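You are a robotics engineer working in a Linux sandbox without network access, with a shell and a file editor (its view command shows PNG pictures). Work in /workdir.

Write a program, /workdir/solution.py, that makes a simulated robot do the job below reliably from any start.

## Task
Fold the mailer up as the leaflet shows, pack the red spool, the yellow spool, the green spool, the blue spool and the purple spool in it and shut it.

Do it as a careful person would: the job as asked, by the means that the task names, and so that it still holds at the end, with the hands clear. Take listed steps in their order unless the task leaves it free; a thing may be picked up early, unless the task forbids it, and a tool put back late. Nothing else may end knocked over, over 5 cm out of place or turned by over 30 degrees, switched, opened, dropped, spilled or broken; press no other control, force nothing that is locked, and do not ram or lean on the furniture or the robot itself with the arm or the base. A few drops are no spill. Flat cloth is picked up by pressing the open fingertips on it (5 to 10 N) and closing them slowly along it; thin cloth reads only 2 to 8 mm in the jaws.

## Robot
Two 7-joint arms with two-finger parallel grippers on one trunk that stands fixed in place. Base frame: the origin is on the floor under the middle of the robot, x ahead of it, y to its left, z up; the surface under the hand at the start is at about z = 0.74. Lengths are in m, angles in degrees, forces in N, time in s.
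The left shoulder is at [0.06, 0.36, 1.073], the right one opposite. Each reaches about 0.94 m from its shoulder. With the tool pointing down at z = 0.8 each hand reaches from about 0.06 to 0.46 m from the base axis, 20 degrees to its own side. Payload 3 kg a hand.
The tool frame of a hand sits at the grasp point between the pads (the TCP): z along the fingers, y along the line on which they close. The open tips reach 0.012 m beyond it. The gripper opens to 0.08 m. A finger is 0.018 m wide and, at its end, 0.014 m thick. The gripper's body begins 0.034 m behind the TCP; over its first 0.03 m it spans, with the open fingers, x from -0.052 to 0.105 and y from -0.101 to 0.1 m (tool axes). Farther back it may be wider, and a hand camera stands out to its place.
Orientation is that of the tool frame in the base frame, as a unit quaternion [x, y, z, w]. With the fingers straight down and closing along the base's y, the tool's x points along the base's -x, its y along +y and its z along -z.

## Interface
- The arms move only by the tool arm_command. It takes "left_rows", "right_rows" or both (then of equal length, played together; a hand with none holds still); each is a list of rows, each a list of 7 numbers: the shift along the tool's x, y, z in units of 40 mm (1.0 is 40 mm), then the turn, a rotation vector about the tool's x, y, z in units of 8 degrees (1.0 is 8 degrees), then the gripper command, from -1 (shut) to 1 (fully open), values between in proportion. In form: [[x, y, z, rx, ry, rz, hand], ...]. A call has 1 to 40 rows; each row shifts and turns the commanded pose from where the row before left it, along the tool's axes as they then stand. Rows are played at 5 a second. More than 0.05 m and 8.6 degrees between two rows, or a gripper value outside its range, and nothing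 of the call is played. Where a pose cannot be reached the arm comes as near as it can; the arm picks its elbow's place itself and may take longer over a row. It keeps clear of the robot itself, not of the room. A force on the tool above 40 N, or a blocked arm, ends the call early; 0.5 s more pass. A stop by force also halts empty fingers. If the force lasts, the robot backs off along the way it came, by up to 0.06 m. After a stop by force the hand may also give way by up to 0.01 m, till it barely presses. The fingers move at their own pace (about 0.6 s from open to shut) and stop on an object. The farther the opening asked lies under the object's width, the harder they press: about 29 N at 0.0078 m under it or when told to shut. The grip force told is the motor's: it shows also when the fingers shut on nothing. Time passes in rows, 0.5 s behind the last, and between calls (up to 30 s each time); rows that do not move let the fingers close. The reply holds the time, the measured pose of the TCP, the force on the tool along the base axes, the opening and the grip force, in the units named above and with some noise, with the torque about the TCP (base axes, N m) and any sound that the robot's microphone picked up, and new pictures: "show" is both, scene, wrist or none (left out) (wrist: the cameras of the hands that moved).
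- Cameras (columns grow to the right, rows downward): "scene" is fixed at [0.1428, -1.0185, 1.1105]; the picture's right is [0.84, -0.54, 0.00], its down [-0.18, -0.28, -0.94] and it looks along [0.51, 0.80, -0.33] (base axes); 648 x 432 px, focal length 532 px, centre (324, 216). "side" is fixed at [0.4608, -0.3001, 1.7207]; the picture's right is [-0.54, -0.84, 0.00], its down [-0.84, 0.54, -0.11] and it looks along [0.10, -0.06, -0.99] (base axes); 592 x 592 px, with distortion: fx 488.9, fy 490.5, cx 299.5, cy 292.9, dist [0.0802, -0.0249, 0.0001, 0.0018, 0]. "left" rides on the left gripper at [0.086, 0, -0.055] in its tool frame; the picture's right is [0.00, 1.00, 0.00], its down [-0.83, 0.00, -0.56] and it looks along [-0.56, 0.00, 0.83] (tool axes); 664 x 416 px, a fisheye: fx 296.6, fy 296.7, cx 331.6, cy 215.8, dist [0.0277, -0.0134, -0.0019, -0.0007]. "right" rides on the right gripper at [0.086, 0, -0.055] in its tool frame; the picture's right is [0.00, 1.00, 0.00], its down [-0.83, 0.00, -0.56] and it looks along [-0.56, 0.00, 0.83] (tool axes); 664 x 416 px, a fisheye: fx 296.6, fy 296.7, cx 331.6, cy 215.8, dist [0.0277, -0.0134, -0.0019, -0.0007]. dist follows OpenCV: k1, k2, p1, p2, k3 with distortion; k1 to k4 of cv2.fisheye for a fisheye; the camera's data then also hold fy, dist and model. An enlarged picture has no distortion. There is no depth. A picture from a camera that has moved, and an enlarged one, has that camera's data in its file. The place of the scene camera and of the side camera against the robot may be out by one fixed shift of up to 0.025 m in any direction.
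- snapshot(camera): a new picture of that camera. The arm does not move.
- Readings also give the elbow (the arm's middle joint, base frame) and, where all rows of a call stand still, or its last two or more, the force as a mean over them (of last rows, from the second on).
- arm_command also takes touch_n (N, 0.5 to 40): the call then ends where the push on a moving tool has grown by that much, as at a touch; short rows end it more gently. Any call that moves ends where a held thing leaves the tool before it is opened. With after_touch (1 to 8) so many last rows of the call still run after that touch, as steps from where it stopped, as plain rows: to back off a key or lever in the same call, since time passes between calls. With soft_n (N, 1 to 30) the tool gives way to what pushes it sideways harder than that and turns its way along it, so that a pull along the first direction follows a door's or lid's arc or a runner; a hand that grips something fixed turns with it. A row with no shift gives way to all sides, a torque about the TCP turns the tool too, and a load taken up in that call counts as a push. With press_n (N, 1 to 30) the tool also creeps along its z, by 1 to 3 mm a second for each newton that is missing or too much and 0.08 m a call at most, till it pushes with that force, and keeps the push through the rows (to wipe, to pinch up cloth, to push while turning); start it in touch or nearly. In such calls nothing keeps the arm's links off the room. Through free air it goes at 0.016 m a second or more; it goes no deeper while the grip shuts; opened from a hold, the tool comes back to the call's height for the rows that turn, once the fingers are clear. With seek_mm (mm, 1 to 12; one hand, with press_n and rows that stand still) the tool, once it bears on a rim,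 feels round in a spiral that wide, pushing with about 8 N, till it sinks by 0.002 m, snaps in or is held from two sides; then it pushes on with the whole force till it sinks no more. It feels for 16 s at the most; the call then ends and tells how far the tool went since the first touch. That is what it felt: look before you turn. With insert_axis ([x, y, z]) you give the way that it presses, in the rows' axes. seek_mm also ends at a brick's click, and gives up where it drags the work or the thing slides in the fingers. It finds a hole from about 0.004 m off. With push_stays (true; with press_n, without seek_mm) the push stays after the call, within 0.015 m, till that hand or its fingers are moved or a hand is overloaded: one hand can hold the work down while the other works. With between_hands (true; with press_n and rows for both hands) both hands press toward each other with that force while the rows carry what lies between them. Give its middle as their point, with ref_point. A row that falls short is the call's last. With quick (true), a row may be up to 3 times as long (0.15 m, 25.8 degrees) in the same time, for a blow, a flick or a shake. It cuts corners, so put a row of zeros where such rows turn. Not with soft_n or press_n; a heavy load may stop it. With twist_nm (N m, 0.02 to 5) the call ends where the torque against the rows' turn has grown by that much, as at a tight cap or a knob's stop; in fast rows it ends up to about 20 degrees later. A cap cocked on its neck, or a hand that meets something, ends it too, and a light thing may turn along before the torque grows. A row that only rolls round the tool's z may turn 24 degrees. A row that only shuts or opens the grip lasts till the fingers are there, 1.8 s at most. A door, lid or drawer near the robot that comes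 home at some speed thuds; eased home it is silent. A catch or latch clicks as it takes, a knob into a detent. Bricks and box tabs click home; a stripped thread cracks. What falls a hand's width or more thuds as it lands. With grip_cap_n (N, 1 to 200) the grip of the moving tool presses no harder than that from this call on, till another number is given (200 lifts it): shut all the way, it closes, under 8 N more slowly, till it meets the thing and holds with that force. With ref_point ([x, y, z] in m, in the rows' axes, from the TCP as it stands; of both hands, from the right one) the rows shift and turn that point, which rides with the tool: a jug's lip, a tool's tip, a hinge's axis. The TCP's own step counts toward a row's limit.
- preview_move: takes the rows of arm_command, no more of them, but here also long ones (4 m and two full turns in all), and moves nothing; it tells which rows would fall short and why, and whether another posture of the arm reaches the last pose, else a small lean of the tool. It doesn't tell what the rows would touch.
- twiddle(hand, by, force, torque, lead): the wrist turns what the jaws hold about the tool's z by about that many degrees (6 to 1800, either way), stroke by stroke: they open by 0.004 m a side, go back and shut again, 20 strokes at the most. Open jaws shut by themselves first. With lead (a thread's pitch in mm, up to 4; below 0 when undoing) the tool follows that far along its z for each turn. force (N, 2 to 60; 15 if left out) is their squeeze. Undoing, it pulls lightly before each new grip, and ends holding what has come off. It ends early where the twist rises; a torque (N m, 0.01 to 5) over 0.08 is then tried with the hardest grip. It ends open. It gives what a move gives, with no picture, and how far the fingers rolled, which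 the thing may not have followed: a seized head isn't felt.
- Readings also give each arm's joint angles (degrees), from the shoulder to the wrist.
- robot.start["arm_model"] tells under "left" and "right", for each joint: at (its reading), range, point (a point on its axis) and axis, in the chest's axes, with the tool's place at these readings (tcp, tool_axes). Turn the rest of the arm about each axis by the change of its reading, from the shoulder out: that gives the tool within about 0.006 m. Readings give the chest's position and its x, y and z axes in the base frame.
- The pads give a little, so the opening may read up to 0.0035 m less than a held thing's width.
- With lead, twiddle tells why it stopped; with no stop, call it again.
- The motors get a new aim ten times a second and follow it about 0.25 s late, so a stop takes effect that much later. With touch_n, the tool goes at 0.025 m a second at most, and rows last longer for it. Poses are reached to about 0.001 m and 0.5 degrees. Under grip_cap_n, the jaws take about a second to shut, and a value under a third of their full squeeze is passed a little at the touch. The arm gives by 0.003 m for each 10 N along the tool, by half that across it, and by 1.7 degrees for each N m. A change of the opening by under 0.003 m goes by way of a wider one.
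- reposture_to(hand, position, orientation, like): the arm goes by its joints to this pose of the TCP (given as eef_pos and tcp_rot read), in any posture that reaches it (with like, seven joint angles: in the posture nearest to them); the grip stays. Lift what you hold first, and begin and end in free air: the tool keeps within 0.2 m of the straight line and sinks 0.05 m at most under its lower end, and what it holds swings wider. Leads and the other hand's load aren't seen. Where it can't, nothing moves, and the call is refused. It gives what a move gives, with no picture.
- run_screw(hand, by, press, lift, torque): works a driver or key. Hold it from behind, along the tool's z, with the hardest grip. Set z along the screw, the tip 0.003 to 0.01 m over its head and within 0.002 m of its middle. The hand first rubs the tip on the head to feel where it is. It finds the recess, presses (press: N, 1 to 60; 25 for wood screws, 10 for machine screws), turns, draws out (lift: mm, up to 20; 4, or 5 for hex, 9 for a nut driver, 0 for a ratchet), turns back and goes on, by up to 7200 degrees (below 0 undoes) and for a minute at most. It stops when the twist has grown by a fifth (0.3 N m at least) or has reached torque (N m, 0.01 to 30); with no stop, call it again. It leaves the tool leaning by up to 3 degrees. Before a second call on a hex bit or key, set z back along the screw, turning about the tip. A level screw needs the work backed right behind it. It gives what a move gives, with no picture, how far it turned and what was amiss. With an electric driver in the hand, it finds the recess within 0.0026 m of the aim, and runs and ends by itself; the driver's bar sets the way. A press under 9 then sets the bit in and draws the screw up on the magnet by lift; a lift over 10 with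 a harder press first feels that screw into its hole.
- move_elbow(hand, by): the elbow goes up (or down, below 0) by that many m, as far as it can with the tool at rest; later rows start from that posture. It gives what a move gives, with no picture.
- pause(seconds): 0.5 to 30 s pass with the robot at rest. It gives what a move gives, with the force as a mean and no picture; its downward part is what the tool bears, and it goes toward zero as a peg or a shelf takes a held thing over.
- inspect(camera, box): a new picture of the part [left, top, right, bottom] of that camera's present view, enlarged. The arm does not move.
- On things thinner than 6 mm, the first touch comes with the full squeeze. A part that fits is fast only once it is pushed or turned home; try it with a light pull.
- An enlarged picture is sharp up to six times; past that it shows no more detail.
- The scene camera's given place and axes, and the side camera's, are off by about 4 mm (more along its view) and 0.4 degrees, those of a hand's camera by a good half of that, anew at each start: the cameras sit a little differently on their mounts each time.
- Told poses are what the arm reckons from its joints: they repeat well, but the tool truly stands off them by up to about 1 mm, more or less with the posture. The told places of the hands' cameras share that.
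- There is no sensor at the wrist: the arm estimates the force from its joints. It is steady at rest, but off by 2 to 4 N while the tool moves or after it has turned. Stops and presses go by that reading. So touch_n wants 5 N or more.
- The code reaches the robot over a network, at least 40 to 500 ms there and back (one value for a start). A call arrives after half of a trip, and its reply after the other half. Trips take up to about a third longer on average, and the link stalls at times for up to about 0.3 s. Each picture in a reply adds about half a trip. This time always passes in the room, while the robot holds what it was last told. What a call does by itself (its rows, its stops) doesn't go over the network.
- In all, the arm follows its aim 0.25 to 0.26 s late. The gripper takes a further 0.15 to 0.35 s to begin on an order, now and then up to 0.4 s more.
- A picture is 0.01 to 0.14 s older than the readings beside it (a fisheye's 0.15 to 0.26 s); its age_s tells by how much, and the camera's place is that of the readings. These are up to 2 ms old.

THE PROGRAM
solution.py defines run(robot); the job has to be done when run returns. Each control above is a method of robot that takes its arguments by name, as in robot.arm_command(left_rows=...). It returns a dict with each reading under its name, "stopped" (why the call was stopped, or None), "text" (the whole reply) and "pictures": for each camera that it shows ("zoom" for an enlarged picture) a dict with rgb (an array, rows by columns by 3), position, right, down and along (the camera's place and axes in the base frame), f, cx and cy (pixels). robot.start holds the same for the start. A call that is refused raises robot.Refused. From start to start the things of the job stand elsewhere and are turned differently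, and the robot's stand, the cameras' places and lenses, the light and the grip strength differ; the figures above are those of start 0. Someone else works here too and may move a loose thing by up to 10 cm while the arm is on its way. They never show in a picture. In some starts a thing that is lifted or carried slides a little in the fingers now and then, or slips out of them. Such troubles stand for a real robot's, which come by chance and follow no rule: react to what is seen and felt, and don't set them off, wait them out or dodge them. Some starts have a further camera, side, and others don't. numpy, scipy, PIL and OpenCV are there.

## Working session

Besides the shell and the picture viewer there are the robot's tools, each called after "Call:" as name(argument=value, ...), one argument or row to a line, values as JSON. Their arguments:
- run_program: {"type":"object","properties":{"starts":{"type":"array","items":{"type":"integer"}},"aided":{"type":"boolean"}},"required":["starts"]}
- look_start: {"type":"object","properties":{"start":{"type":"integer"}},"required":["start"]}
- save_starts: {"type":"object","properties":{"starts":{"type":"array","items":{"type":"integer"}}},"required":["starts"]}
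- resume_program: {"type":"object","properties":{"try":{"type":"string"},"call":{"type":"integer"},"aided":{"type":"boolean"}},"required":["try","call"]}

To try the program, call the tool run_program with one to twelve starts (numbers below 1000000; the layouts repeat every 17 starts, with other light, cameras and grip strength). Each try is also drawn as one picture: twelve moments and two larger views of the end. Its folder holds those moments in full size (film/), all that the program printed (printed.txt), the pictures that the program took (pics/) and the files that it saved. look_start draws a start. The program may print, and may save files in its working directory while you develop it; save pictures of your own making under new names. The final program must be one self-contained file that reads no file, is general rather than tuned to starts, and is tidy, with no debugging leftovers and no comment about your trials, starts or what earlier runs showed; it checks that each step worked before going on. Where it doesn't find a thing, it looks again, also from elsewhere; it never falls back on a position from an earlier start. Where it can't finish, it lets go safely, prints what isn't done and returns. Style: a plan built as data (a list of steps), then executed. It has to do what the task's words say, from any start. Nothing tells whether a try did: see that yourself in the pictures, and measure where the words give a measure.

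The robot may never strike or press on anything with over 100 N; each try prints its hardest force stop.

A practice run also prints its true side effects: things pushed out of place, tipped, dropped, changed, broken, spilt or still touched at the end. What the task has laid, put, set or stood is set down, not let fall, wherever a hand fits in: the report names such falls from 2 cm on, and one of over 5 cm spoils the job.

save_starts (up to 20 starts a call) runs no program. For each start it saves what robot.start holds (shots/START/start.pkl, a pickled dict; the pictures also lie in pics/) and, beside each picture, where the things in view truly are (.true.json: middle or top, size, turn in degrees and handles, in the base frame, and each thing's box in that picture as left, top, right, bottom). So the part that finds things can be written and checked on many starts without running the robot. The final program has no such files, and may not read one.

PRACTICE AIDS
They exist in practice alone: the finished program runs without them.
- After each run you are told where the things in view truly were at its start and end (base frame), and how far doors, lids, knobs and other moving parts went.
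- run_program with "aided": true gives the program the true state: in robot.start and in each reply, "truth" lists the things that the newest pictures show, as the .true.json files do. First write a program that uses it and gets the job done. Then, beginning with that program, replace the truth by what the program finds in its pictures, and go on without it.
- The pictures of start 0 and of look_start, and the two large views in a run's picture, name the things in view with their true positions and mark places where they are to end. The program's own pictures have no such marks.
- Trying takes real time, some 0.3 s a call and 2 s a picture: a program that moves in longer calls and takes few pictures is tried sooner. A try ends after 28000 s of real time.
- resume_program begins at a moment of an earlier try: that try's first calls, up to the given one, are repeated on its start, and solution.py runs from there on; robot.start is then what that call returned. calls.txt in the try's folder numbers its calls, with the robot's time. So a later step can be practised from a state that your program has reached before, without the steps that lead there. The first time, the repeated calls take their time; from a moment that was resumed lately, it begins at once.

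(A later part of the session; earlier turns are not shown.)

```bash
cd /workdir && cat src/plan.py && cat src/dev.py && cat tmp/faults2.py
```

```text
# ---------------------------------------------------------------- the job

class Job:
    """What is known of the mailer, the spools and the table."""

    def __init__(self, robot):
        self.arms = Arms(robot)
        self.frame = None
        self.spot = None
        self.angles = dict.fromkeys(CREASES, 0.0)
        self.spools = {}
        self.tipped, self.placed = set(), set()
        self.picked = {}
        self.cluttered = None
        self.mounts = {hand: np.zeros(6) for hand in HANDS}
        self.wood = {hand: View(hand, robot.start["pictures"][hand], {}).wood for hand in HANDS}

    @staticmethod
    def require(condition, complaint):
        if not condition:
            raise Trouble(complaint)

    def state(self):
        return np.r_[self.frame.pose, [self.angles[name] for name in CREASES]]

    def take(self, fitted):
        x, y, heading, *angles = fitted.state
        self.frame, self.angles, self.mounts = Frame(x, y, wrap(heading)), dict(zip(CREASES, angles)), fitted.mounts

    def front_edge(self):
        """How far the inner wall's free edge is from the floor's front crease, and at what slope."""
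        _, y, z = self.frame.from_base(Shape(self.state()).at("inner wall", (0, -162, 0)))
        return np.hypot(y + 66.5, z), np.degrees(np.arctan2(z, -66.5 - y))

    def view(self, hand):
        picture = self.arms.note(self.arms.robot.snapshot(camera=hand))["pictures"][hand]
        view = View(hand, picture, {h: self.arms.measured(h) for h in HANDS}, self.wood[hand])
        view.mount(self.mounts[hand])
        return view

    def views_from(self, stations):
        views = []
        for aims in stations:
            self.arms.travel(aims, min(a[2] for a in aims.values()))
            views += map(self.view, aims)
        return views

    def look(self, *hands, loose=(), expect=()):
        self.angles.update(expect)
        self.locate([self.view(hand) for hand in hands], loose)

    def locate(self, views, loose=()):
        """Fit the mailer to these views. The loose creases may stand at any angle, and it may have been moved."""

        def fitted(pose):
            state = np.r_[pose, self.state()[3:]]
            for crease in loose:
                state = scan(views, state, crease, self.cluttered)
            doubt = [4, 4, 2, *(8 if name in loose or self.angles[name] > 4 else 0 for name in CREASES)]
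            return fit(views, state, self.mounts, doubt)

        if self.arms.heard_tabs():
            self.angles.update(dict.fromkeys(TRAY, 90))
        best = fitted(self.frame.pose)
        for good_enough, span in (0.8, (120, 120, 30)), (0.35, (240, 240, 180)):
            if best.agreement < good_enough:
                elsewhere = best_of(map(fitted, search(views, best.state, span)[:2]))
                if elsewhere.agreement > max(best.agreement + 0.1, 0.55):
                    best = elsewhere
        self.require(best.agreement > 0.35, "the mailer isn't to be seen")
        self.take(best)

    def spools_in(self, views):
        """The spools that these views show. One that may have tipped over is sought along its way to the mailer."""
        middle, areas = self.frame.origin, {}
        for colour in self.tipped:
            detour = distance_from(self.spools[colour]) + distance_from(middle) - apart(self.spools[colour], middle)
            areas[colour] = (detour < 400) & ~self.cluttered
        return {**find_tipped(views, areas), **find_spools(views)}

    def look_at_spools(self, hand):
        """Note the spools that stand near this hand, and tell which they are."""
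        view = self.view(hand)
        seen = {colour: place for colour, place in self.spools_in([view]).items()
                if apart(place, view.eye) < 1.2 * view.eye[2]}
        self.spools.update(seen)
        return seen

    def spool_cells(self, but=None, radius=19):
        cells = np.zeros(GRID.shape[:2], bool)
        for colour, place in self.spools.items():
            if colour != but:
                cells |= distance_from(place) < radius
        return cells


STATIONS = [{"left": aim((420, -60, 290), 0, opening=80), "right": aim((400, -480, 290), 0, opening=80)},
            {"left": aim((600, -80, 290), -70, opening=80), "right": aim((620, -560, 290), 70, opening=80)},
            {"left": aim((560, 130, 290), -120, opening=80), "right": aim((620, -300, 290), 120, opening=80)},
            {"left": aim((400, -200, 290), -90, opening=80), "right": aim((420, -640, 290), 90, opening=80)}]


def look_round(job):
    """Views of the table from high up: from two places, and from more while a spool is missing."""
    views = job.views_from(STATIONS[:2])
    for aims in STATIONS[2:]:
        if len(find_spools(views)) < len(PLACES):
            views += job.views_from([aims])
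    return views


def survey(job):
    """Find the blank, the spools and the free part of the table."""
    views = look_round(job)
    flat = np.zeros(len(CREASES))
    best = best_of(fit(views, np.r_[pose, flat], job.mounts, np.r_[10, 10, 5, flat], 1)
                   for pose in search(views, np.r_[560, -330, 0, flat], (210, 270, 180)))
    job.require(best.agreement > 0.7, "the flat mailer isn't to be seen")
    job.take(best)
    for view in views:
        view.mount(job.mounts[view.hand])
    job.spools = find_spools(views)
    job.require(len(job.spools) == len(PLACES), "a spool isn't to be seen")
    job.cluttered = find_clutter(views, (room_from(cover(job.frame, BLANK)) < 6) | job.spool_cells(radius=30))


def calibrate(job):
    """See the flat blank from three sides with each hand, which tells how the cameras sit on their mounts."""
    views = job.views_from([{hand: job.frame.aim((s * x, y, 130), s * yaw) for hand, s in SIDE.items()}
                            for x, y, yaw in ((125, 170, 150), (110, 40, 90), (130, -40, 20))])
    fitted = fit(views, job.state(), job.mounts, np.r_[5, 5, 2, np.zeros(len(CREASES))], 1)
    job.require(fitted.agreement > 0.7, "the flat mailer isn't where it was put")
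    job.take(fitted)


# Where each spool goes in the box, and the yaw of the hand that sets it down.
PLACES = {"red": (-50, -7, 90), "yellow": (0, -7, 90), "green": (50, -7, 90), "blue": (31, 32, 0), "purple": (-31, 32, 0)}

Step = namedtuple("Step", "name act arguments", defaults=[()])
PLAN = [
    Step("find the things", survey),
    Step("bring the blank between the hands", bring_blank),
    Step("calibrate the cameras", calibrate),
    Step("fold the right side up", fold_side, ["right"]),
    Step("fold the left side up", fold_side, ["left"]),
    Step("fold the left ears in", fold_ears, ["left"]),
    Step("fold the right ears in", fold_ears, ["right"]),
    Step("lift the front wall", lift_front),
    Step("roll the inner wall over", roll_front),
    Step("seat the tabs", seat_front),
    Step("raise the back wall and the lid", raise_lid),
    Step("fold the wings and the flap in", fold_wings_and_flap),
    *(Step(f"pack the {colour} spool", pack, [colour]) for colour in PLACES),
    Step("count the spools in the box", count_spools),
    Step("shut the lid", shut),
]


def let_go(job):
    """Put back a spool that is still held, release the card, and back the hands out, the lower one last."""
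    arms = job.arms
    for hand in sorted(HANDS, key=lambda hand: -arms.aim[hand][2]):
        for goal in job.picked.get(hand), changed(arms.aim[hand], z=8):
            if has_spool(arms, hand):
                with suppress(Trouble):
                    put(job, hand, goal, OVER_WALL)
        free = changed(arms.aim[hand], opening=40 if 1 < arms.opening(hand) < 40 else None, pace=EASY)
        back = free.copy()
        back[:3] -= 80 * tcp_of(free)[1][:, 2] * (free[2] < OVER_LID - 5)
        with suppress(Trouble):
            arms.go(hand, free, free, free, back)
    unwind_wrist(job)
    for hand in ("right", "left"):
        now = arms.aim[hand]
        arms.travel({hand: ASIDE[hand]}, OVER_LID if job.angles["back wall"] > 15 else now[2])


def find_again(job):
    """Look for the mailer and the spools anew."""
    views = look_round(job)
    tray_done = job.arms.heard_tabs()
    job.locate(views, ["back wall", "lid", *LID_PARTS] if tray_done else ["left side", "right side", "front wall"])
    job.tipped = set(PLACES) - set(find_spools(views))
    job.spools.update(job.spools_in(views))


def attempt(job, step):
    """Do a step. After a mishap let go, look again and start it anew. Tells whether it is done."""
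    for mishaps in range(4):
        try:
            if mishaps:
                let_go(job)
                if job.frame:
                    find_again(job)
            unwind_wrist(job)
            step.act(job, *step.arguments)
            return True
        except (Trouble, job.arms.robot.Refused) as trouble:
            print(f"Couldn't {step.name}: {trouble}")
    return False


def run(robot):
    job, left_to_do = Job(robot), list(PLAN)
    while left_to_do and attempt(job, left_to_do[0]):
        left_to_do.pop(0)
    if left_to_do:
        print("Not done:", "; ".join(step.name for step in left_to_do))
    attempt(job, Step("take the hands away", let_go))

# ---- development helpers (aided) ----
import pickle, traceback
np.set_printoptions(precision=1,suppress=True,linewidth=200)
TR={}; FRESH=[]; SHOTS=[]; NOW={'step':''}; USE_TRUTH=False; VERBOSE=True
TN={k:'mailer '+k.replace('wing','lid wing').replace('flap','lid flap') for k in CREASES}
AB={k:''.join(w[0] for w in k.split()) for k in CREASES}
def log(*a): open('log.txt','a').write(' '.join(str(x) for x in a)+'\n')
def _take(r):
    if r.get('truth'):
        FRESH[:]=[t['name'] for t in r['truth']]
        for t in r['truth']: TR[t['name']]=t
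def true_frame():
    m=TR['mailer']; c=np.array(m['centre'][:2])*1e3; a=m['yaw']
    return Frame(*c,wrap(a+90))
def true_state():
    ang={k:TR.get(TN[k],{}).get('now',0) for k in CREASES}
    if 'mailer back wall' not in FRESH and 'mailer lid' in FRESH:
        p=true_frame().from_base(np.array(TR['mailer lid']['pivot'])*1e3-TABLE_Z*UP); ang['back wall']=np.degrees(np.arctan2(p[2]-1.4,p[1]-66.5)); TR.setdefault('mailer back wall',{})['now']=ang['back wall']
    return np.r_[true_frame().pose,[ang[k] for k in CREASES]]
def show(st,fresh=True):
    return f"{st[0]:.0f},{st[1]:.0f},{st[2]:.0f} "+' '.join(f"{AB[k]}{v:.0f}" for k,v in zip(CREASES,st[3:]) if abs(v)>1.5 and not (k in TRAY and abs(v-90)<2.5) and (not fresh or TN[k] in FRESH or k=='back wall'))
_note=Arms.note; CALLS=[0]
def note(self,r):
    _take(r); CALLS[0]+=1
    if r.get('stopped'): log('  STOP',r['stopped'][:130])
    extra=[l for l in r.get('text','').split('\n') if l and not l.startswith(('t:','left_','right_','chest','left joints','right joints','stopped in','stops so far')) and 'times; it has' not in l]
    _note(self,r)
    if not r.get('pictures'):
        if extra: log('  TEXT',' / '.join(extra)[:200])
        if VERBOSE and NOW.get('job') and NOW['job'].frame:
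            fr=true_frame() if 'mailer' in TR else NOW['job'].frame
            log(f" .{CALLS[0]} {self.reading['t']:.0f}s",show(true_state())+f" t{TR['mailer']['tilt']}" if 'mailer' in TR else '',*[f"| {fr.from_base(self.measured(h)[:3]).round()} F{(self.force(h)@fr.axes).round()} o{self.opening(h):.1f} g{self.reading[h+'_finger_force']:.0f} j{self.reading[h+'_joint angles'][4]:.0f}" for h in HANDS])
    return r
Arms.note=note
_view=Job.view
def view(self,hand):
    v=_view(self,hand); p=dict(v.picture); p['rgb']=cv2.imencode('.png',p['rgb'])[1]
    rec=dict(step=NOW['step'],call=CALLS[0],hand=hand,picture=p,hands=v.hands,wood=v.wood,mount=self.mounts[hand],truth=true_state() if 'mailer' in TR else None,spools={c:np.array(TR[c+' spool']['centre'])*1e3 for c in PLACES if c+' spool' in TR},prior=self.state() if self.frame else None,look=NOW.get('look'))
    pickle.dump(rec,open('looks.pkl','ab')); return v
Job.view=view
_locate=Job.locate; _tk=Job.take
def tk(self,f): self.agreement=f.agreement; _tk(self,f)
Job.take=tk
def locate(self,views,loose=()):
    pickle.dump(dict(locate=len(views),loose=loose,prior=self.state(),call=CALLS[0],step=NOW['step']),open('looks.pkl','ab'))
    _locate(self,views,loose)
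    st=self.state(); who=''.join(v.hand[0] for v in views)
    if 'mailer' in TR:
        t=true_state(); log(f'  look{CALLS[0]}',who,f'{self.agreement:.2f} err',(st-t)[:3],show(st,False))
    else: log(f'  look{CALLS[0]}',who,f'{self.agreement:.2f}',show(st,False))
Job.locate=locate
_te=trace_ear
def trace_ear(v,s,n):
    a=_te(v,s,n); log('  ear',AB[n],a); return a
_wb=packed
def packed(job):
    r=_wb(job); log('  box',*[f"{c[0]}{job.frame.from_base([*p,0])[:2].round()}" for c,p in job.spools.items()]); return r
_las=Job.look_at_spools
def las(self,hand):
    seen=_las(self,hand); log('  spools',hand[0],*[f"{c}{p-np.array(TR[c+' spool']['centre'][:2])*1e3 if c+' spool' in TR else p.round()}" for c,p in seen.items()]); return seen
Job.look_at_spools=las
_attempt=attempt
def print(*a):
    import builtins,sys
    e=sys.exc_info()[1]
    log('TROUBLE',*[str(x)[:150] for x in a],[(f.name,f.lineno) for f in traceback.extract_tb(e.__traceback__)][1:] if e else '')
def attempt(job,step):
    NOW['step']=step.name; NOW['job']=job; log('##',step.name,CALLS[0],round(job.arms.reading['t']))
    ok=_attempt(job,step)
    if ok and step.act in (survey,calibrate): log('  mounts',*job.mounts.values(),'err',job.frame.pose-true_frame().pose if 'mailer' in TR else '')
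    if ok and step.act is bring_blank: log('  spot',job.spot.pose)
    if ok: pickle.dump((step.name,CALLS[0],{k:(v.pose if isinstance(v,Frame) else v) for k,v in vars(job).items() if k!='arms'},job.arms.aim),open('jobs.pkl','ab'))
    return ok
_run=run
def run(robot):
    _take(robot.start)
    try: _run(robot)
    except Exception: log(traceback.format_exc()[-900:])

_play=Arms.play; CHUNK={}
def play(self,tracks,patience):
    n=CHUNK.get(NOW['step'],40)
    for i in range(0,len(next(iter(tracks.values())))-1,n): _play(self,{h:t[i:i+n+1] for h,t in tracks.items()},patience)
Arms.play=play
LIFT=False
def revive(robot,saved):
    _take(robot.start); name,CALLS[0],d,aims=pickle.loads(saved); job=Job.__new__(Job); job.arms=Arms(robot); job.arms.aim=aims; job.tipped=set(); job.placed=set(); job.arms.clicks=2*(d["angles"]["inner wall"]>80)
    for k,v in d.items(): setattr(job,k,Frame(*v) if k in('frame','spot') else v)
    for k in CREASES: TR.setdefault(TN[k],{'now':job.angles[k]})
    if LIFT: job.arms.trim(*HANDS); job.arms.travel({h:changed(job.arms.aim[h],z=max(job.arms.aim[h][2],30)) for h in HANDS},0)
    return job,[s.name for s in PLAN].index(name)+1
_wait=Arms.wait; BAD={'wait':1,'flap':1,'tuck':1}
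def wait(self,s):
    if NOW['step'].startswith('fold the wings') and BAD.pop('wait',0): raise Trouble('injected')
    _wait(self,s)
Arms.wait=wait
_req=Job.require
def req(c,t):
    if 'flap isn' in t and BAD.pop('flap',0): raise Trouble('injected 2')
    if 'stands' in t and 'tuck' in BAD and (not c or 'ajar' in t): BAD.pop('tuck')
    _req(c,t)
Job.require=staticmethod(req)
_aim=Frame.aim
def faim(self,p,*a,**k):
    if NOW['step'].startswith('shut') and 'tuck' in BAD and p[0]==-15: p=(p[0],min(p[1],-112),p[2])
    return _aim(self,p,*a,**k)
Frame.aim=faim
def after(job):
    for s in PLAN[11],PLAN[-1]:
        if not attempt(job,s): break
    let_go(job)
```

```bash
cd /workdir && cat src/carry.py
```

```text
# ---------------------------------------------------------------- moving spools

LOW, OVER_WALL = 38, 60               # the fingertips' heights for carrying a spool


def grip_yaw(job, hand, colour, wanted):
    """The yaw near wanted at which the open fingers have room on both sides of the spool."""
    taken = job.cluttered | job.spool_cells(but=colour)
    if job.angles["front wall"] > 45:
        taken |= cover(job.frame, PANELS["floor"].outline) & ~cover(job.frame, mirrored((84, -54), (84, 56)))
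    room, place = room_from(taken), job.spools[colour]

    def merit(yaw):
        fingers = place + np.outer(np.r_[-44:-15:4, 16:45:4], (-sin(yaw), cos(yaw)))
        return min(*room[cell_of(fingers)], 26) - abs(yaw - wanted) / 30

    return max(SIDE[hand] * np.arange(-15, 121, 15), key=merit)


def pick(job, hand, colour, yaw):
    """Look at a spool from close above it, and take it."""
    arms = job.arms
    for _ in range(4):
        place = job.spools[colour]
        arms.travel({hand: aim((*place, 75), grip_yaw(job, hand, colour, yaw), opening=64)}, 75)
        job.require(colour in job.look_at_spools(hand), f"the {colour} spool isn't to be seen")
        if apart(place, job.spools[colour]) < 12:
            break
    boxed = cover(job.frame, PANELS["floor"].outline)[cell_of(job.spools[colour])]
    grip = aim((*job.spools[colour], 6 + CARD * boxed), arms.aim[hand][3], opening=50 if boxed else 64, pace=EASY)
    arms.move({hand: [changed(grip, z=52, pace=BRISK), grip, *[changed(grip, opening=12)] * 4]}, patience=0)
    job.picked[hand] = arms.aim[hand]
    require_held(job, hand)


def has_spool(arms, hand):
    return arms.aim[hand][6] == 12 and 17 < arms.opening(hand) < 46


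def require_held(job, hand):
    job.require(has_spool(job.arms, hand), "the spool isn't in the jaws")


def way_round(job, start, goal):
    """The point by which the way from start to goal is short and keeps off the other things on the table."""
    points = (start[:2] + goal[:2]) / 2 + np.mgrid[-160:161:20, -160:161:20].reshape(2, -1).T
    legs = np.concatenate([np.linspace(end[:2], points, 15) for end in (start, goal)])
    cramped = np.maximum(55 - room_from(job.cluttered)[cell_of(legs)], 0).sum(1)
    return points[np.argmin(np.hypot(apart(points.T, start), apart(points.T, goal)) + cramped)]


def carry(job, hand, goal, height):
    """Take the held spool over the aim goal, keeping it low."""
    start, goal = changed(job.arms.aim[hand], z=height), changed(goal, height, 12, FAST)
    halfway = np.r_[way_round(job, start, goal), (start[2:] + goal[2:]) / 2]
    job.arms.move({hand: [changed(start, pace=BRISK), halfway, goal]}, patience=0)
    require_held(job, hand)


def put(job, hand, goal, height):
    """Carry the held spool to the aim goal at this height, set it down and let go."""
    carry(job, hand, goal, height)
    job.arms.move({hand: [changed(goal, goal[2] + 14, 12, BRISK), changed(goal, opening=12, pace=SLOW)]}, patience=0)
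    job.arms.go(hand, *[changed(goal, opening=45)] * 4, changed(goal, 75, 45, BRISK))


def park(job, colour, needed):
    """Set a spool down at the nearest free place off the needed cells."""
    place = job.spools[colour]
    hand = "left" if reaches("left", place) and place[1] > job.frame.origin[1] else "right"
    cells = np.moveaxis(GRID, -1, 0)
    on_table = (cells[0] > job.spot.origin[0] - 55) & (cells[1] > min(y for _, y in job.spools.values()) - 8)
    free = (on_table & reaches(hand, cells) & (reaches("left", cells) | (cells[1] < job.spot.origin[1]))
            & (room_from(needed) > 40) & (room_from(job.cluttered | job.spool_cells(but=colour)) > 58))
    job.require(free.any(), f"there is no free place for the {colour} spool")
    goal = GRID[free][np.argmin((distance_from(place) + np.maximum(cells[1] - 60, 0))[free])]
    job.arms.travel({OTHER[hand]: ASIDE[OTHER[hand]]}, OVER_TRAY)
    pick(job, hand, colour, 45 * SIDE[hand])
    goal = aim(goal + 6 * UP, job.arms.aim[hand][3])
    put(job, hand, goal, LOW)
    job.spools[colour] = goal[:2]
    job.arms.go(hand, *[changed(goal, 90, 70)] * 2)
    job.require(colour in job.look_at_spools(hand), f"the {colour} spool isn't where it was set aside")


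def packed(job):
    """Which spools are at their places. The hands look from far enough off to leave each other room to work."""
    aims = {hand: job.frame.aim((s * 255, 0, 200), s * 90, opening=80) for hand, s in SIDE.items()}
    job.arms.move({hand: [changed(a, z=max(job.arms.aim[hand][2], 110)), a] for hand, a in aims.items()})
    job.arms.trim(*HANDS)
    views = [job.view(hand) for hand in HANDS]
    job.locate(views)
    seen = job.spools_in(views)
    job.spools.update(seen)
    rough = job.tipped & job.placed    # a patch of colour tells a place only roughly
    return [colour for colour, place in seen.items()
            if apart(job.frame.from_base([*place, 0]), PLACES[colour]) < (25 if colour in rough else 11)]


def pack(job, colour):
    """Put a spool at its place in the box."""
    if colour in packed(job):
        return
    x, y, yaw = PLACES[colour]
    across = job.frame.from_base([*job.spools[colour], 0])[0]
    hand = "left" if reaches("left", job.spools[colour]) and across < 0 else "right"
    pick(job, hand, colour, 90 * SIDE[hand])
    if abs(across) > 170:
        carry(job, hand, job.frame.aim((205 * np.sign(across), y, 0), yaw * SIDE[hand]), LOW)
    job.look(OTHER[hand])
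    put(job, hand, job.frame.aim((x, y, 6 + CARD), yaw * SIDE[hand]), OVER_WALL)
    job.placed.add(colour)
    job.require(colour in packed(job), f"the {colour} spool isn't at its place in the box")


def count_spools(job):
    """See that no spool has left its place."""
    for colour in sorted(set(PLACES) - set(packed(job))):
        pack(job, colour)


# ---------------------------------------------------------------- moving the blank

ASIDE = {"left": aim((500, 280, OVER_LID), -55, opening=70), "right": aim((590, -620, OVER_LID), 55, opening=70)}
WORK_ROOM = mirrored((150, -66), (145, 120), (134, 222), (80, 284))    # what folding needs free of tall things
HAND_ROOM = [(-165, -265), (165, -265), (165, 190), (245, 190), (245, 500), (-165, 500)]    # ... and of spools

# Where a hand can bear on the flat blank's edge: the point, the yaw that faces it, and the opening.
Touch = namedtuple("Touch", "point yaw opening")
GRIPS = [(Touch((-136.5, 0), -90, 70), Touch((136.5, 0), 90, 70)),
         (Touch((-87.2, -143), -90, 0), Touch((87.2, -143), 90, 0)),
         (Touch((0, -165), 0, 76), Touch((0, 271), 180, 76))]
SHOVES = [Touch((s * 136, 44), s * 90, 70) for s in (-1, 1)]


def choose_spot(job):
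    """Where both hands reach all round the blank, and nothing stands in their way.

    The blank's front points well to the left of the right shoulder, so that the left hand has room there.
    """

    def cost(frame):
        def distance(hand, *point):
            return apart(frame.to_base((*point, 0)), SHOULDER[hand])

        x, y = frame.origin[:2] - SHOULDER["right"]
        strains = distance("left", -45, 215) - 860, 220 - distance("right", 0, -225), 322 - distance("right", 70, -105)
        return (np.sum(cover(frame, WORK_ROOM) & job.cluttered) * 4 + np.maximum(strains, 0) @ (8, 8, 2)
                + apart(frame.origin, (475, -180)) + 4 * abs(np.degrees(np.arctan2(y, x)) - 23 - frame.heading))

    return min((Frame(x, y, heading) for x in range(435, 476, 10) for y in range(-280, -129, 10)
                for heading in range(-12, 7, 3)), key=cost)


def touching(frame, hand, touch, gap=0, z=0, pace=FAST):
    out = np.array([sin(touch.yaw), -cos(touch.yaw)])
    yaw = 90 * SIDE[hand] + wrap(frame.heading + touch.yaw - 90 * SIDE[hand])
    return aim(frame.to_base((*touch.point + (FINGER_HALF + gap) * out, z)), yaw, opening=touch.opening, pace=pace)


def can_grip(frame, grip):
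    aims = {hand: touching(frame, hand, touch) for hand, touch in grip.items()}
    return all(reaches(hand, a) and abs(a[3] - 90 * SIDE[hand]) < 52 for hand, a in aims.items())


def way_between(start, goal, cluttered):
    """The blank's poses on its way. It goes toward the robot first; a wide turn is made where it has room."""
    swing = (goal.heading - start.heading + 130) % 360 - 130
    first = np.array([*start.to_base(MIDDLE)[:2], start.heading])
    last = np.array([*goal.to_base(MIDDLE)[:2], start.heading + swing])
    if abs(swing) > 55:
        cramped = np.maximum(0, 255 - room_from(cluttered & (GRID[..., 0] > 480)))
        pivot = GRID.reshape(-1, 3)[np.argmin(distance_from((535, -220)) + 5 * cramped), :2]
        stops = [first, (*pivot, first[2]), (*pivot, last[2]), last]
    else:
        stops = [first, (min(first[0], last[0]), (first[1] + last[1]) / 2, first[2] + swing / 3), last]
    poses = [first]
    for stop in stops[1:]:
        poses += list(np.linspace(poses[-1], stop, int(np.linalg.norm((stop - poses[-1]) / (11, 11, 3))) + 2)[1:])
    return [Frame(*pose).shifted(*-MIDDLE[:2]) for pose in poses]


def plan_carries(frame, goal, cluttered):
    """The grips that bring the blank to the goal, each with the poses that it takes it through.

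    Where the left hand can't reach the blank, the right hand shoves it over.
    """
    carries = []
    while len(carries) < 5 and (apart(frame.origin, goal.origin) > 9 or abs(wrap(frame.heading - goal.heading)) > 3):
        way = way_between(frame, goal, cluttered)
        grips = [dict(zip(HANDS, pair[::order])) for pair in GRIPS for order in (1, -1)]
        lengths = [next((i for i, pose in enumerate(way) if not can_grip(pose, grip)), len(way)) for grip in grips]
        if max(lengths) > 2:
            carries.append((grips[np.argmax(lengths)], way[:max(lengths)]))
        else:
            touch = min(SHOVES, key=lambda shove: frame.to_base((*shove.point, 0))[1])
            way = [frame.shifted(-far * sin(touch.yaw), 0) for far in range(0, 57, 8)]
            carries.append(({"right": touch}, way))
        frame = carries[-1][1][-1]
    return carries


def slide(job, grip, way):
    """Take the blank by its edges and slide it through these poses, if it lies at the first of them."""
    arms = job.arms

    def aims(pose, gap, z, pace=FAST):
        return {hand: touching(pose, hand, touch, gap, z, pace) for hand, touch in grip.items()}

    arms.travel({**ASIDE, **aims(way[0], 8, 90)}, 75)
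    job.look(*grip)
    error = job.frame.pose - way[0].pose
    if np.hypot(*error[:2]) > 10 or abs(wrap(error[2])) > 3:
        return
    way = [Frame(*pose.pose + wrap(error) * part) for pose, part in zip(way, np.linspace(1, 0, len(way)))]
    levels = arms.feel_table(aims(way[0], 7, 0))
    stages = *[(way[0], 7, SLOW)] * 2, (way[0], -2.5, 3), *((pose, -2.5, 6) for pose in way)
    with suppress(Trouble):    # a fingertip that comes to rub on the table ends the way early
        arms.move({hand: [aims(pose, gap, levels[hand] + SKIM + 0.2, pace)[hand] for pose, gap, pace in stages]
                   for hand in grip})
    job.frame = min(way, key=lambda pose: sum(apart(a, arms.aim[hand]) for hand, a in aims(pose, -2.5, 0).items()))
    arms.move({hand: [a, changed(a, z=90, pace=FAST)] for hand, a in aims(job.frame, 8, 4, SLOW).items()})
    job.look(*grip)


def swept_by(carries):
    """The table's cells that the blank and the hands pass over."""
    cells = np.zeros(GRID.shape[:2], bool)
    for grip, way in carries:
        for pose in way:
            cells |= cover(pose, BLANK)
            for hand, touch in grip.items():
                cells |= distance_from(touching(pose, hand, touch, -15)) < 55
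    return cells


def bring_blank(job):
    """Slide the blank to the work spot between the two hands, after setting aside the spools in its way."""
    job.spot = choose_spot(job)
    for _ in range(25):
        unwind_wrist(job)
        carries = plan_carries(job.frame, job.spot, job.cluttered)
        needed = cover(job.spot, HAND_ROOM) | swept_by(carries)
        room = room_from(needed)
        in_the_way = [colour for colour, place in job.spools.items() if room[cell_of(place)] < 27]
        if in_the_way:
            park(job, max(in_the_way, key=lambda colour: job.spools[colour][1]), needed)
        elif carries:
            slide(job, *carries[0])
        else:
            return
    raise Trouble("the blank doesn't come to the work spot")
```

```bash
cd /workdir && cat src/eyes.py; cat rs; cat tr; cat lg; ls; ls runs 2>/dev/null | tail -5
```

```text
# ---------------------------------------------------------------- seeing

# Tints, as (log red/green, log green/blue) against that of the table's wood.
TINTS = {"wood": (0, 0), "grey": (-0.17, -0.27), "red": (0.38, -0.25), "yellow": (-0.03, 0.19),
         "green": (-0.33, -0.18), "blue": (-0.25, -0.51), "purple": (-0.01, -0.5)}
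KINDS = list(TINTS)
SPOOL_TOP = 23
# The gripper's parts besides its fingers, as boxes in its tool axes: body, plug, camera, wrist.
HAND_BOXES = [((-30, -104, -100), (30, 104, -30)), ((-56, -36, -85), (-28, 36, -42)),
              ((40, -24, -95), (110, 24, -38)), ((-65, -65, -330), (65, 65, -100))]


class View:
    """A hand camera's picture, with the places of that camera and of the two hands."""

    def __init__(self, hand, picture, hands, wood=None):
        self.hand, self.picture, self.hands = hand, picture, hands
        rgb = np.float32(picture["rgb"])
        self.light = cv2.GaussianBlur(rgb.min(2), (0, 0), 0.7)
        linear = cv2.GaussianBlur(rgb, (0, 0), 1.3) ** 2
        flare = 0.6 * np.percentile(linear[:, 100:560].min(2), 0.1)
        tint = -np.diff(np.log(np.maximum(linear - flare, 0) + 100), axis=2) / 2
        middle = tint[20:280:3, 120:540:3].reshape(-1, 2)
        warm = middle.sum(1) > np.percentile(middle.sum(1), 85) - 0.2
        self.wood = np.median(middle[warm], 0) if wood is None else wood
        self.kind = np.int8(np.argmin([np.sum((tint - np.float32(self.wood + t)) ** 2, 2) for t in TINTS.values()], 0))
        self.kind[self.light > 165] = KINDS.index("grey")    # glare has no tint
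        self.mount(np.zeros(6))

    def mount(self, error):
        """Set the camera's place, given its shift and turn on its mount."""
        told = np.c_[self.picture["right"], self.picture["down"], self.picture["along"]]
        self.eye = 1000 * np.array(self.picture["position"]) - TABLE_Z * UP + told @ error[:3]
        self.axes = told @ turn(error[3:])

    def project(self, points):
        lens, seen = self.picture, (points - self.eye) @ self.axes
        off = np.hypot(seen[..., 0], seen[..., 1]) + 1e-9
        angle = np.minimum(np.arctan2(off, seen[..., 2]), 1.5)
        bent = angle * np.polyval([*lens["dist"][::-1], 1], angle ** 2)
        return seen[..., :2] * (bent / off)[..., None] * (lens["f"], lens["fy"]) + (lens["cx"], lens["cy"])

    def frames(self, pixels, margin=6):
        """Whether these pixels lie in the picture and in the fisheye's circle."""
        lens, height = self.picture, len(self.light)
        inside = np.hypot(pixels[..., 0] - lens["cx"], pixels[..., 1] - lens["cy"]) < lens["cx"] - 8 - margin
        return inside & (pixels[..., 1] > margin) & (pixels[..., 1] < height - margin)

    def light_at(self, pixels):
        return cv2.remap(self.light, np.float32(pixels), None, cv2.INTER_LINEAR, borderMode=cv2.BORDER_REPLICATE)

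    def kinds_at(self, points):
        """The number of the tint that the picture has at each of the points; -1 outside it."""
        pixels = self.project(points)
        framed = self.frames(pixels, 2)
        column, row = np.moveaxis((pixels * framed[..., None] + 0.5).astype(int), -1, 0)
        return np.where(framed, self.kind[row, column], -1)

    def shows(self, points, kind):
        return self.kinds_at(points) == KINDS.index(kind)

    def hidden(self, points):
        """Whether a hand stands between the camera and each of the points."""
        hidden = np.zeros(len(points), bool)
        for hand, pose in self.hands.items():
            (tcp, axes), gap = tcp_of(pose), pose[6] / 2
            boxes = [((-11, s * (gap - 2), back), (11, s * (gap + thick), front))
                     for s in (-1, 1) for thick, back, front in ((17, -8, 14), (27, -36, -8))]
            start, ways = (self.eye - tcp) @ axes, (points - self.eye) @ axes + 1e-9
            for box in boxes + HAND_BOXES[:1 if hand == self.hand else None]:
                crossings = (np.array(box)[:, None] - start) / ways
                hidden |= np.maximum(crossings.min(0).max(1), 0) < np.minimum(crossings.max(0).min(1), 1)
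        return hidden


Edges = namedtuple("Edges", "marks across pixels offsets noise")


def find_edges(view, shape, reach):
    """Seek the card's outline within reach mm of where the shape has it.

    Gives the marks on that outline, and for each the way across it in the picture, where it was found,
    how many pixels off that is (infinite for none), and how many pixels off it may well be.
    """
    marks = np.flatnonzero(view.frames(view.project(shape.marks)))
    points = shape.marks[marks]
    far = np.linalg.norm(points - view.eye, axis=1)
    pixel = far / view.picture["f"]
    out = unit(np.cross(points - view.eye, shape.directions()[marks]))
    depths = np.array([shape.depth(view.eye, points + s * 0.4 * out) for s in (-1, 1)])
    out[depths[0] > depths[1]] *= -1
    keep = np.flatnonzero((abs(depths.min(0) - far) < 8) & np.isinf(depths.max(0)))
    keep = keep[np.isinf(shape.depth(view.eye, (points + 3.5 * pixel[:, None] * out)[keep])) & ~view.hidden(points[keep])]
    marks, points, out, pixel = marks[keep], points[keep], out[keep], pixel[keep]
    pixels = view.project(points)
    across = unit(view.project(points + out) - pixels)
    if not len(marks):
        return Edges(marks, across, pixels, pixel, pixel)

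    limit = np.clip(reach / pixel, 2.5, 24)[:, None]
    steps = np.arange(-27, 27.1, 0.5)
    light = view.light_at(pixels[:, None] + steps[:, None] * across[:, None])
    drop = np.roll(light, 2, 1) - np.roll(light, -2, 1)
    contrast = np.log((np.roll(light, 5, 1) + 8) / (np.roll(light, -5, 1) + 8))
    before, after = np.roll(drop, 1, 1), np.roll(drop, -1, 1)
    peaks = (drop >= before) & (drop > after) & (abs(steps) <= limit) & (contrast > 0.25)
    best = np.arange(len(marks)), np.argmax(peaks * drop / (1 + (steps / limit) ** 2), 1)
    offsets = steps[best[1]] + 0.25 * (after - before)[best] / np.maximum(2 * drop - before - after, 1e-6)[best]
    offsets = np.where(peaks[best], offsets, 0)
    return Edges(marks, across, pixels + offsets[:, None] * across, np.where(peaks[best], offsets, np.inf),
                 np.hypot(0.5, 0.4 / pixel))


Fit = namedtuple("Fit", "state mounts agreement")


def best_of(fits):
    return max(fits, key=lambda fitted: fitted.agreement)


def fit(views, state, mounts, doubt, mount_doubt=0.0):
    """Fit the mailer's state, and the cameras' mounts, to the outlines in these views.

    doubt tells how far off each number of the state may be. Also gives the share of the outline that was found.
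    """
    prior = np.r_[state, mounts["left"], mounts["right"]]
    doubt = np.r_[doubt, np.tile(np.multiply(mount_doubt, (2, 2, 3, 0.3, 0.3, 0.3)), 2)]
    guess, nudges = prior.copy(), np.diag(doubt)[doubt > 0]

    def unpack(numbers):
        errors = dict(zip(HANDS, numbers[-12:].reshape(2, 6)))
        for view in views:
            view.mount(errors[view.hand])
        return numbers[:-12], errors

    def misses(numbers):
        marks = Shape(unpack(numbers)[0]).marks
        return np.concatenate([np.sum((e.pixels - view.project(marks[e.marks])) * e.across, 1) / e.noise
                               for view, e in zip(views, edges)])

    for reach in (10, 7, 4, 2.5, 2):
        shape = Shape(unpack(guess)[0])
        edges = [find_edges(view, shape, reach) for view in views]
        found, miss = np.concatenate([np.isfinite(e.offsets) for e in edges]), misses(guess)
        slopes = np.array([(miss - misses(guess + 0.01 * nudge)) / 0.01 for nudge in nudges]).T
        gone, step = (guess - prior)[doubt > 0] / doubt[doubt > 0], np.zeros(len(nudges))
        for tolerance in (reach * 1.5, reach, reach / 2, reach / 2):
            weighted = slopes.T * found / (1 + ((miss - slopes @ step) / tolerance) ** 2) / 6
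            step = np.linalg.solve(weighted @ slopes + np.eye(len(step)), weighted @ miss - gone)
        guess += step @ nudges
    agreement = np.sum(found & (abs(misses(guess)) < 2.5)) / max(len(found), 30)
    return Fit(*unpack(guess), agreement)


def scan(views, state, crease, cluttered):
    """The state with this crease at the angle that best tells where card hides the bare table."""
    index = 3 + CREASES.index(crease)
    trials = np.tile(state, (14, 1))
    trials[1:, index] = range(0, 121, 10)
    shapes = [Shape(trial) for trial in trials]
    dots = np.array([shape.dots() for shape in shapes])
    probes = dots[1:, np.ptp(dots, axis=0).max(1) > 10].reshape(-1, 3)
    probes = probes[::len(probes) // 900 + 1]
    wrong = 0
    for view in views:
        backdrops = view.eye + (probes - view.eye) * view.eye[2] / np.maximum(view.eye[2] - probes[:, 2:], 1)
        seen = probes[view.frames(view.project(probes)) & ~view.hidden(probes) & ~cluttered[cell_of(backdrops)]]
        card = view.shows(seen, "grey")
        wrong += np.array([np.sum(np.isfinite(shape.depth(view.eye, seen)) != card) for shape in shapes])
    wrong[0] -= 0.04 * len(probes)
    return trials[np.argmin(wrong)]


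def trace_ear(view, state, ear):
    """An ear's angle, from its cut top edge, which shows as a dark line over the card."""
    edge = MARK_PLACE[(MARK_PANEL == list(PANELS).index(ear)) & (abs(MARK_PLACE[:, 0]) > 125) & (MARK_PLACE[:, 2] == 0)]
    comb = edge + np.arange(-6, 10)[:, None, None] * UP
    trial, angles, darkness = state.copy(), range(0, 131, 2), []
    for trial[3 + CREASES.index(ear)] in angles:
        light = view.light_at(view.project(Shape(trial).at(ear, comb)))
        darkness.append((np.minimum(light[:-8], light[8:]) - light[4:-4]).mean(1).max())
    return angles[np.argmax(darkness)] if max(darkness) > 15 else 0


def search(views, state, span):
    """The poses within span of the state's at which the mailer best covers card, with bare wood round it."""
    frame, shape = Frame(*state[:3]), Shape(state)
    inside = frame.from_base(shape.dots()[::13])
    cells = np.stack(np.mgrid[-200:200:12, -220:320:12, 0:1], -1).reshape(-1, 3)
    gap = np.linalg.norm(cells[:, None] - frame.from_base(shape.marks[::4]), axis=2).min(1)
    around = cells[(gap > 6) & (gap < 30)][::2]
    outside = [around[np.isinf(shape.depth(view.eye, frame.to_base(around)))] for view in views]

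    def merit(poses):
        def placed(points):
            c, s = cos(poses[:, 2:] - 90), sin(poses[:, 2:] - 90)
            x, y, z = points.T
            return np.stack([poses[:, :1] + c * x - s * y, poses[:, 1:2] + s * x + c * y, 0 * c + z], -1)

        return sum(view.shows(placed(inside), "grey").sum(1) - view.shows(placed(ring), "grey").sum(1)
                   for view, ring in zip(views, outside))

    def lattice(middle, half, step):
        axes = [m + s * np.arange(-(h // s), h // s + 1) for m, h, s in zip(middle, half, step)]
        return np.stack(np.meshgrid(*axes), -1).reshape(-1, 3)

    coarse = np.array([30, 30, 15])
    poses = lattice(state[:3], span, coarse)
    merits, best = merit(poses).astype(float), []
    for _ in range(4):
        pose = poses[np.argmax(merits)]
        merits[(np.hypot(*(poses - pose)[:, :2].T) < 70) & (abs(wrap(poses[:, 2] - pose[2])) < 40)] = -np.inf
        for part in (2, 4, 8):
            near = lattice(pose, 2 * coarse / part, coarse / part)
            pose = near[np.argmax(merit(near))]
        best.append(pose)
    return best


def ring(inner, outer):
    """A filter that takes the mean between these radii."""
    radius = np.hypot(*np.mgrid[-36:37, -36:37])
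    between = (inner <= radius) & (radius <= outer)
    return np.float32(between / between.sum())


def find_spools(views):
    """Where the spools stand, of those that are seen: each is a pale, hollow core in a disc of its colour."""
    sightings = []
    for view in views:
        reach = int(1.4 * view.eye[2])
        tops = np.stack(np.mgrid[-reach:reach, -reach:reach, 0:1], -1)[:, :, 0] + (*view.eye[:2], SPOOL_TOP)
        light, kinds = np.log(view.light_at(view.project(tops)) + 8), view.kinds_at(tops)
        core = np.minimum(cv2.filter2D(light, -1, ring(3.5, 6) - ring(9, 15)),
                          cv2.filter2D(light, -1, ring(3.5, 6) - ring(0, 1.5)) + 0.12)
        for colour in PLACES:
            disc = cv2.filter2D(np.float32(kinds == KINDS.index(colour)), -1, ring(10, 16) - ring(30, 36) - ring(0, 4) / 2)
            likeness = (core + 0.1) * np.maximum(disc, 0)
            top = tops.reshape(-1, 3)[np.argmax(likeness)]
            if likeness.max() > 0.145:
                sightings.append((likeness.max() - apart(top, view.eye) / view.eye[2] / 5, colour, *top[:2]))
    return {colour: np.array(place) for _, colour, *place in sorted(sightings)}


def find_tipped(views, areas):
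    """Where spools stand on their rims, each within its area of the table: such a one is just a patch of colour."""
    places = {}
    for colour, area in areas.items():
        masks = [np.float32(view.shows(GRID + 21 * UP, colour)) for view in views]
        patches = [cv2.GaussianBlur(mask, (0, 0), 3) - 1.5 * cv2.GaussianBlur(mask, (0, 0), 9) for mask in masks]
        likeness = np.linalg.norm(np.maximum(patches, 0), axis=0) * area
        if likeness.max() > 0.25:
            places[colour] = GRID.reshape(-1, 3)[np.argmax(likeness), :2]
    return places


def find_clutter(views, known):
    """The table's cells that aren't seen to be bare, leaving out the known ones and small stains."""
    bare = known | np.all([np.any([view.shows(GRID + z * UP, "wood") for view in views], 0) for z in (0, 28)], 0)
    block = cv2.getStructuringElement(cv2.MORPH_ELLIPSE, (11, 11))
    return cv2.morphologyEx(cv2.medianBlur(np.uint8(~bare), 5), cv2.MORPH_OPEN, block) > 0

#!/usr/bin/env python3
# ./rs RUN 'step done prefix' nsteps ['extra code']  -> builds a resuming solution.py
import sys,pickle,glob,os,zlib
f=open(sorted(glob.glob(f'runs/{sys.argv[1]}*'))[-1]+'/jobs.pkl','rb')
while True:
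    r=pickle.load(f)
    if r[0].startswith(sys.argv[2]): break
open('tmp/x.py','w').write(f'''
import zlib
SAVED=zlib.decompress({zlib.compress(pickle.dumps(r))!r})
def after(job): pass
{sys.argv[4] if len(sys.argv)>4 else ''}
def run(robot):
    try:
        job,i=revive(robot,SAVED); NOW['job']=job
        for s in PLAN[i:i+{sys.argv[3]}]:
            NOW['step']=s.name; log('##',s.name,CALLS[0]); unwind_wrist(job); s.act(job,*s.arguments)
            pickle.dump((s.name,CALLS[0],{{k:(v.pose if isinstance(v,Frame) else v) for k,v in vars(job).items() if k!='arms'}},job.arms.aim),open('jobs.pkl','ab'))
        after(job)
    except Exception: log(traceback.format_exc()[-700:])
''')
os.system('./mk tmp/x.py'); print('resume at call',r[1])
#!/bin/bash
# troubles of a run: ./tr 041 [lines before]
for d in /workdir/runs/${1}*; do echo "== $(basename $d)"; sed 's/  */ /g; s/\[ /[/g; s/\. / /g; s/\.\]/]/g; s/(the readings are.*\[(/[(/; s/out of reach, approached as far as the arm can//' $d/log.txt | grep -v '^ STOP' | grep -B${2:-1} -E 'TROUBLE|Traceback' | grep -v '^--' | cut -c1-230 | head -${3:-12}; done
#!/bin/bash
cat $(ls -d /workdir/runs/${1}* | tail -1)/log.txt | sed 's/  */ /g; s/\[ /[/g; s/\. / /g; s/\.\]/]/g'
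b1.py
b2.py
b3.py
calls
clr.py
dry.py
ed.py
kin.py
ld.py
lg
lk.py
mk
mont.py
mv.py
old
ortho_all.py
pics
pr
rs
runs
seat_ex.txt
shots
solution.py
src
start0
t1.py
t2.py
t3.py
t4.py
t5.py
tab.py
tmp
tr
v1.py
v10.py
v11.py
v12.py
v2.py
v3.py
v4.py
v5.py
v6.py
v7.py
v8.py
v9.py
x1.py
x2.py
x3.py
071_start209
072_start152
073_start207
074_start207
075_start140
```

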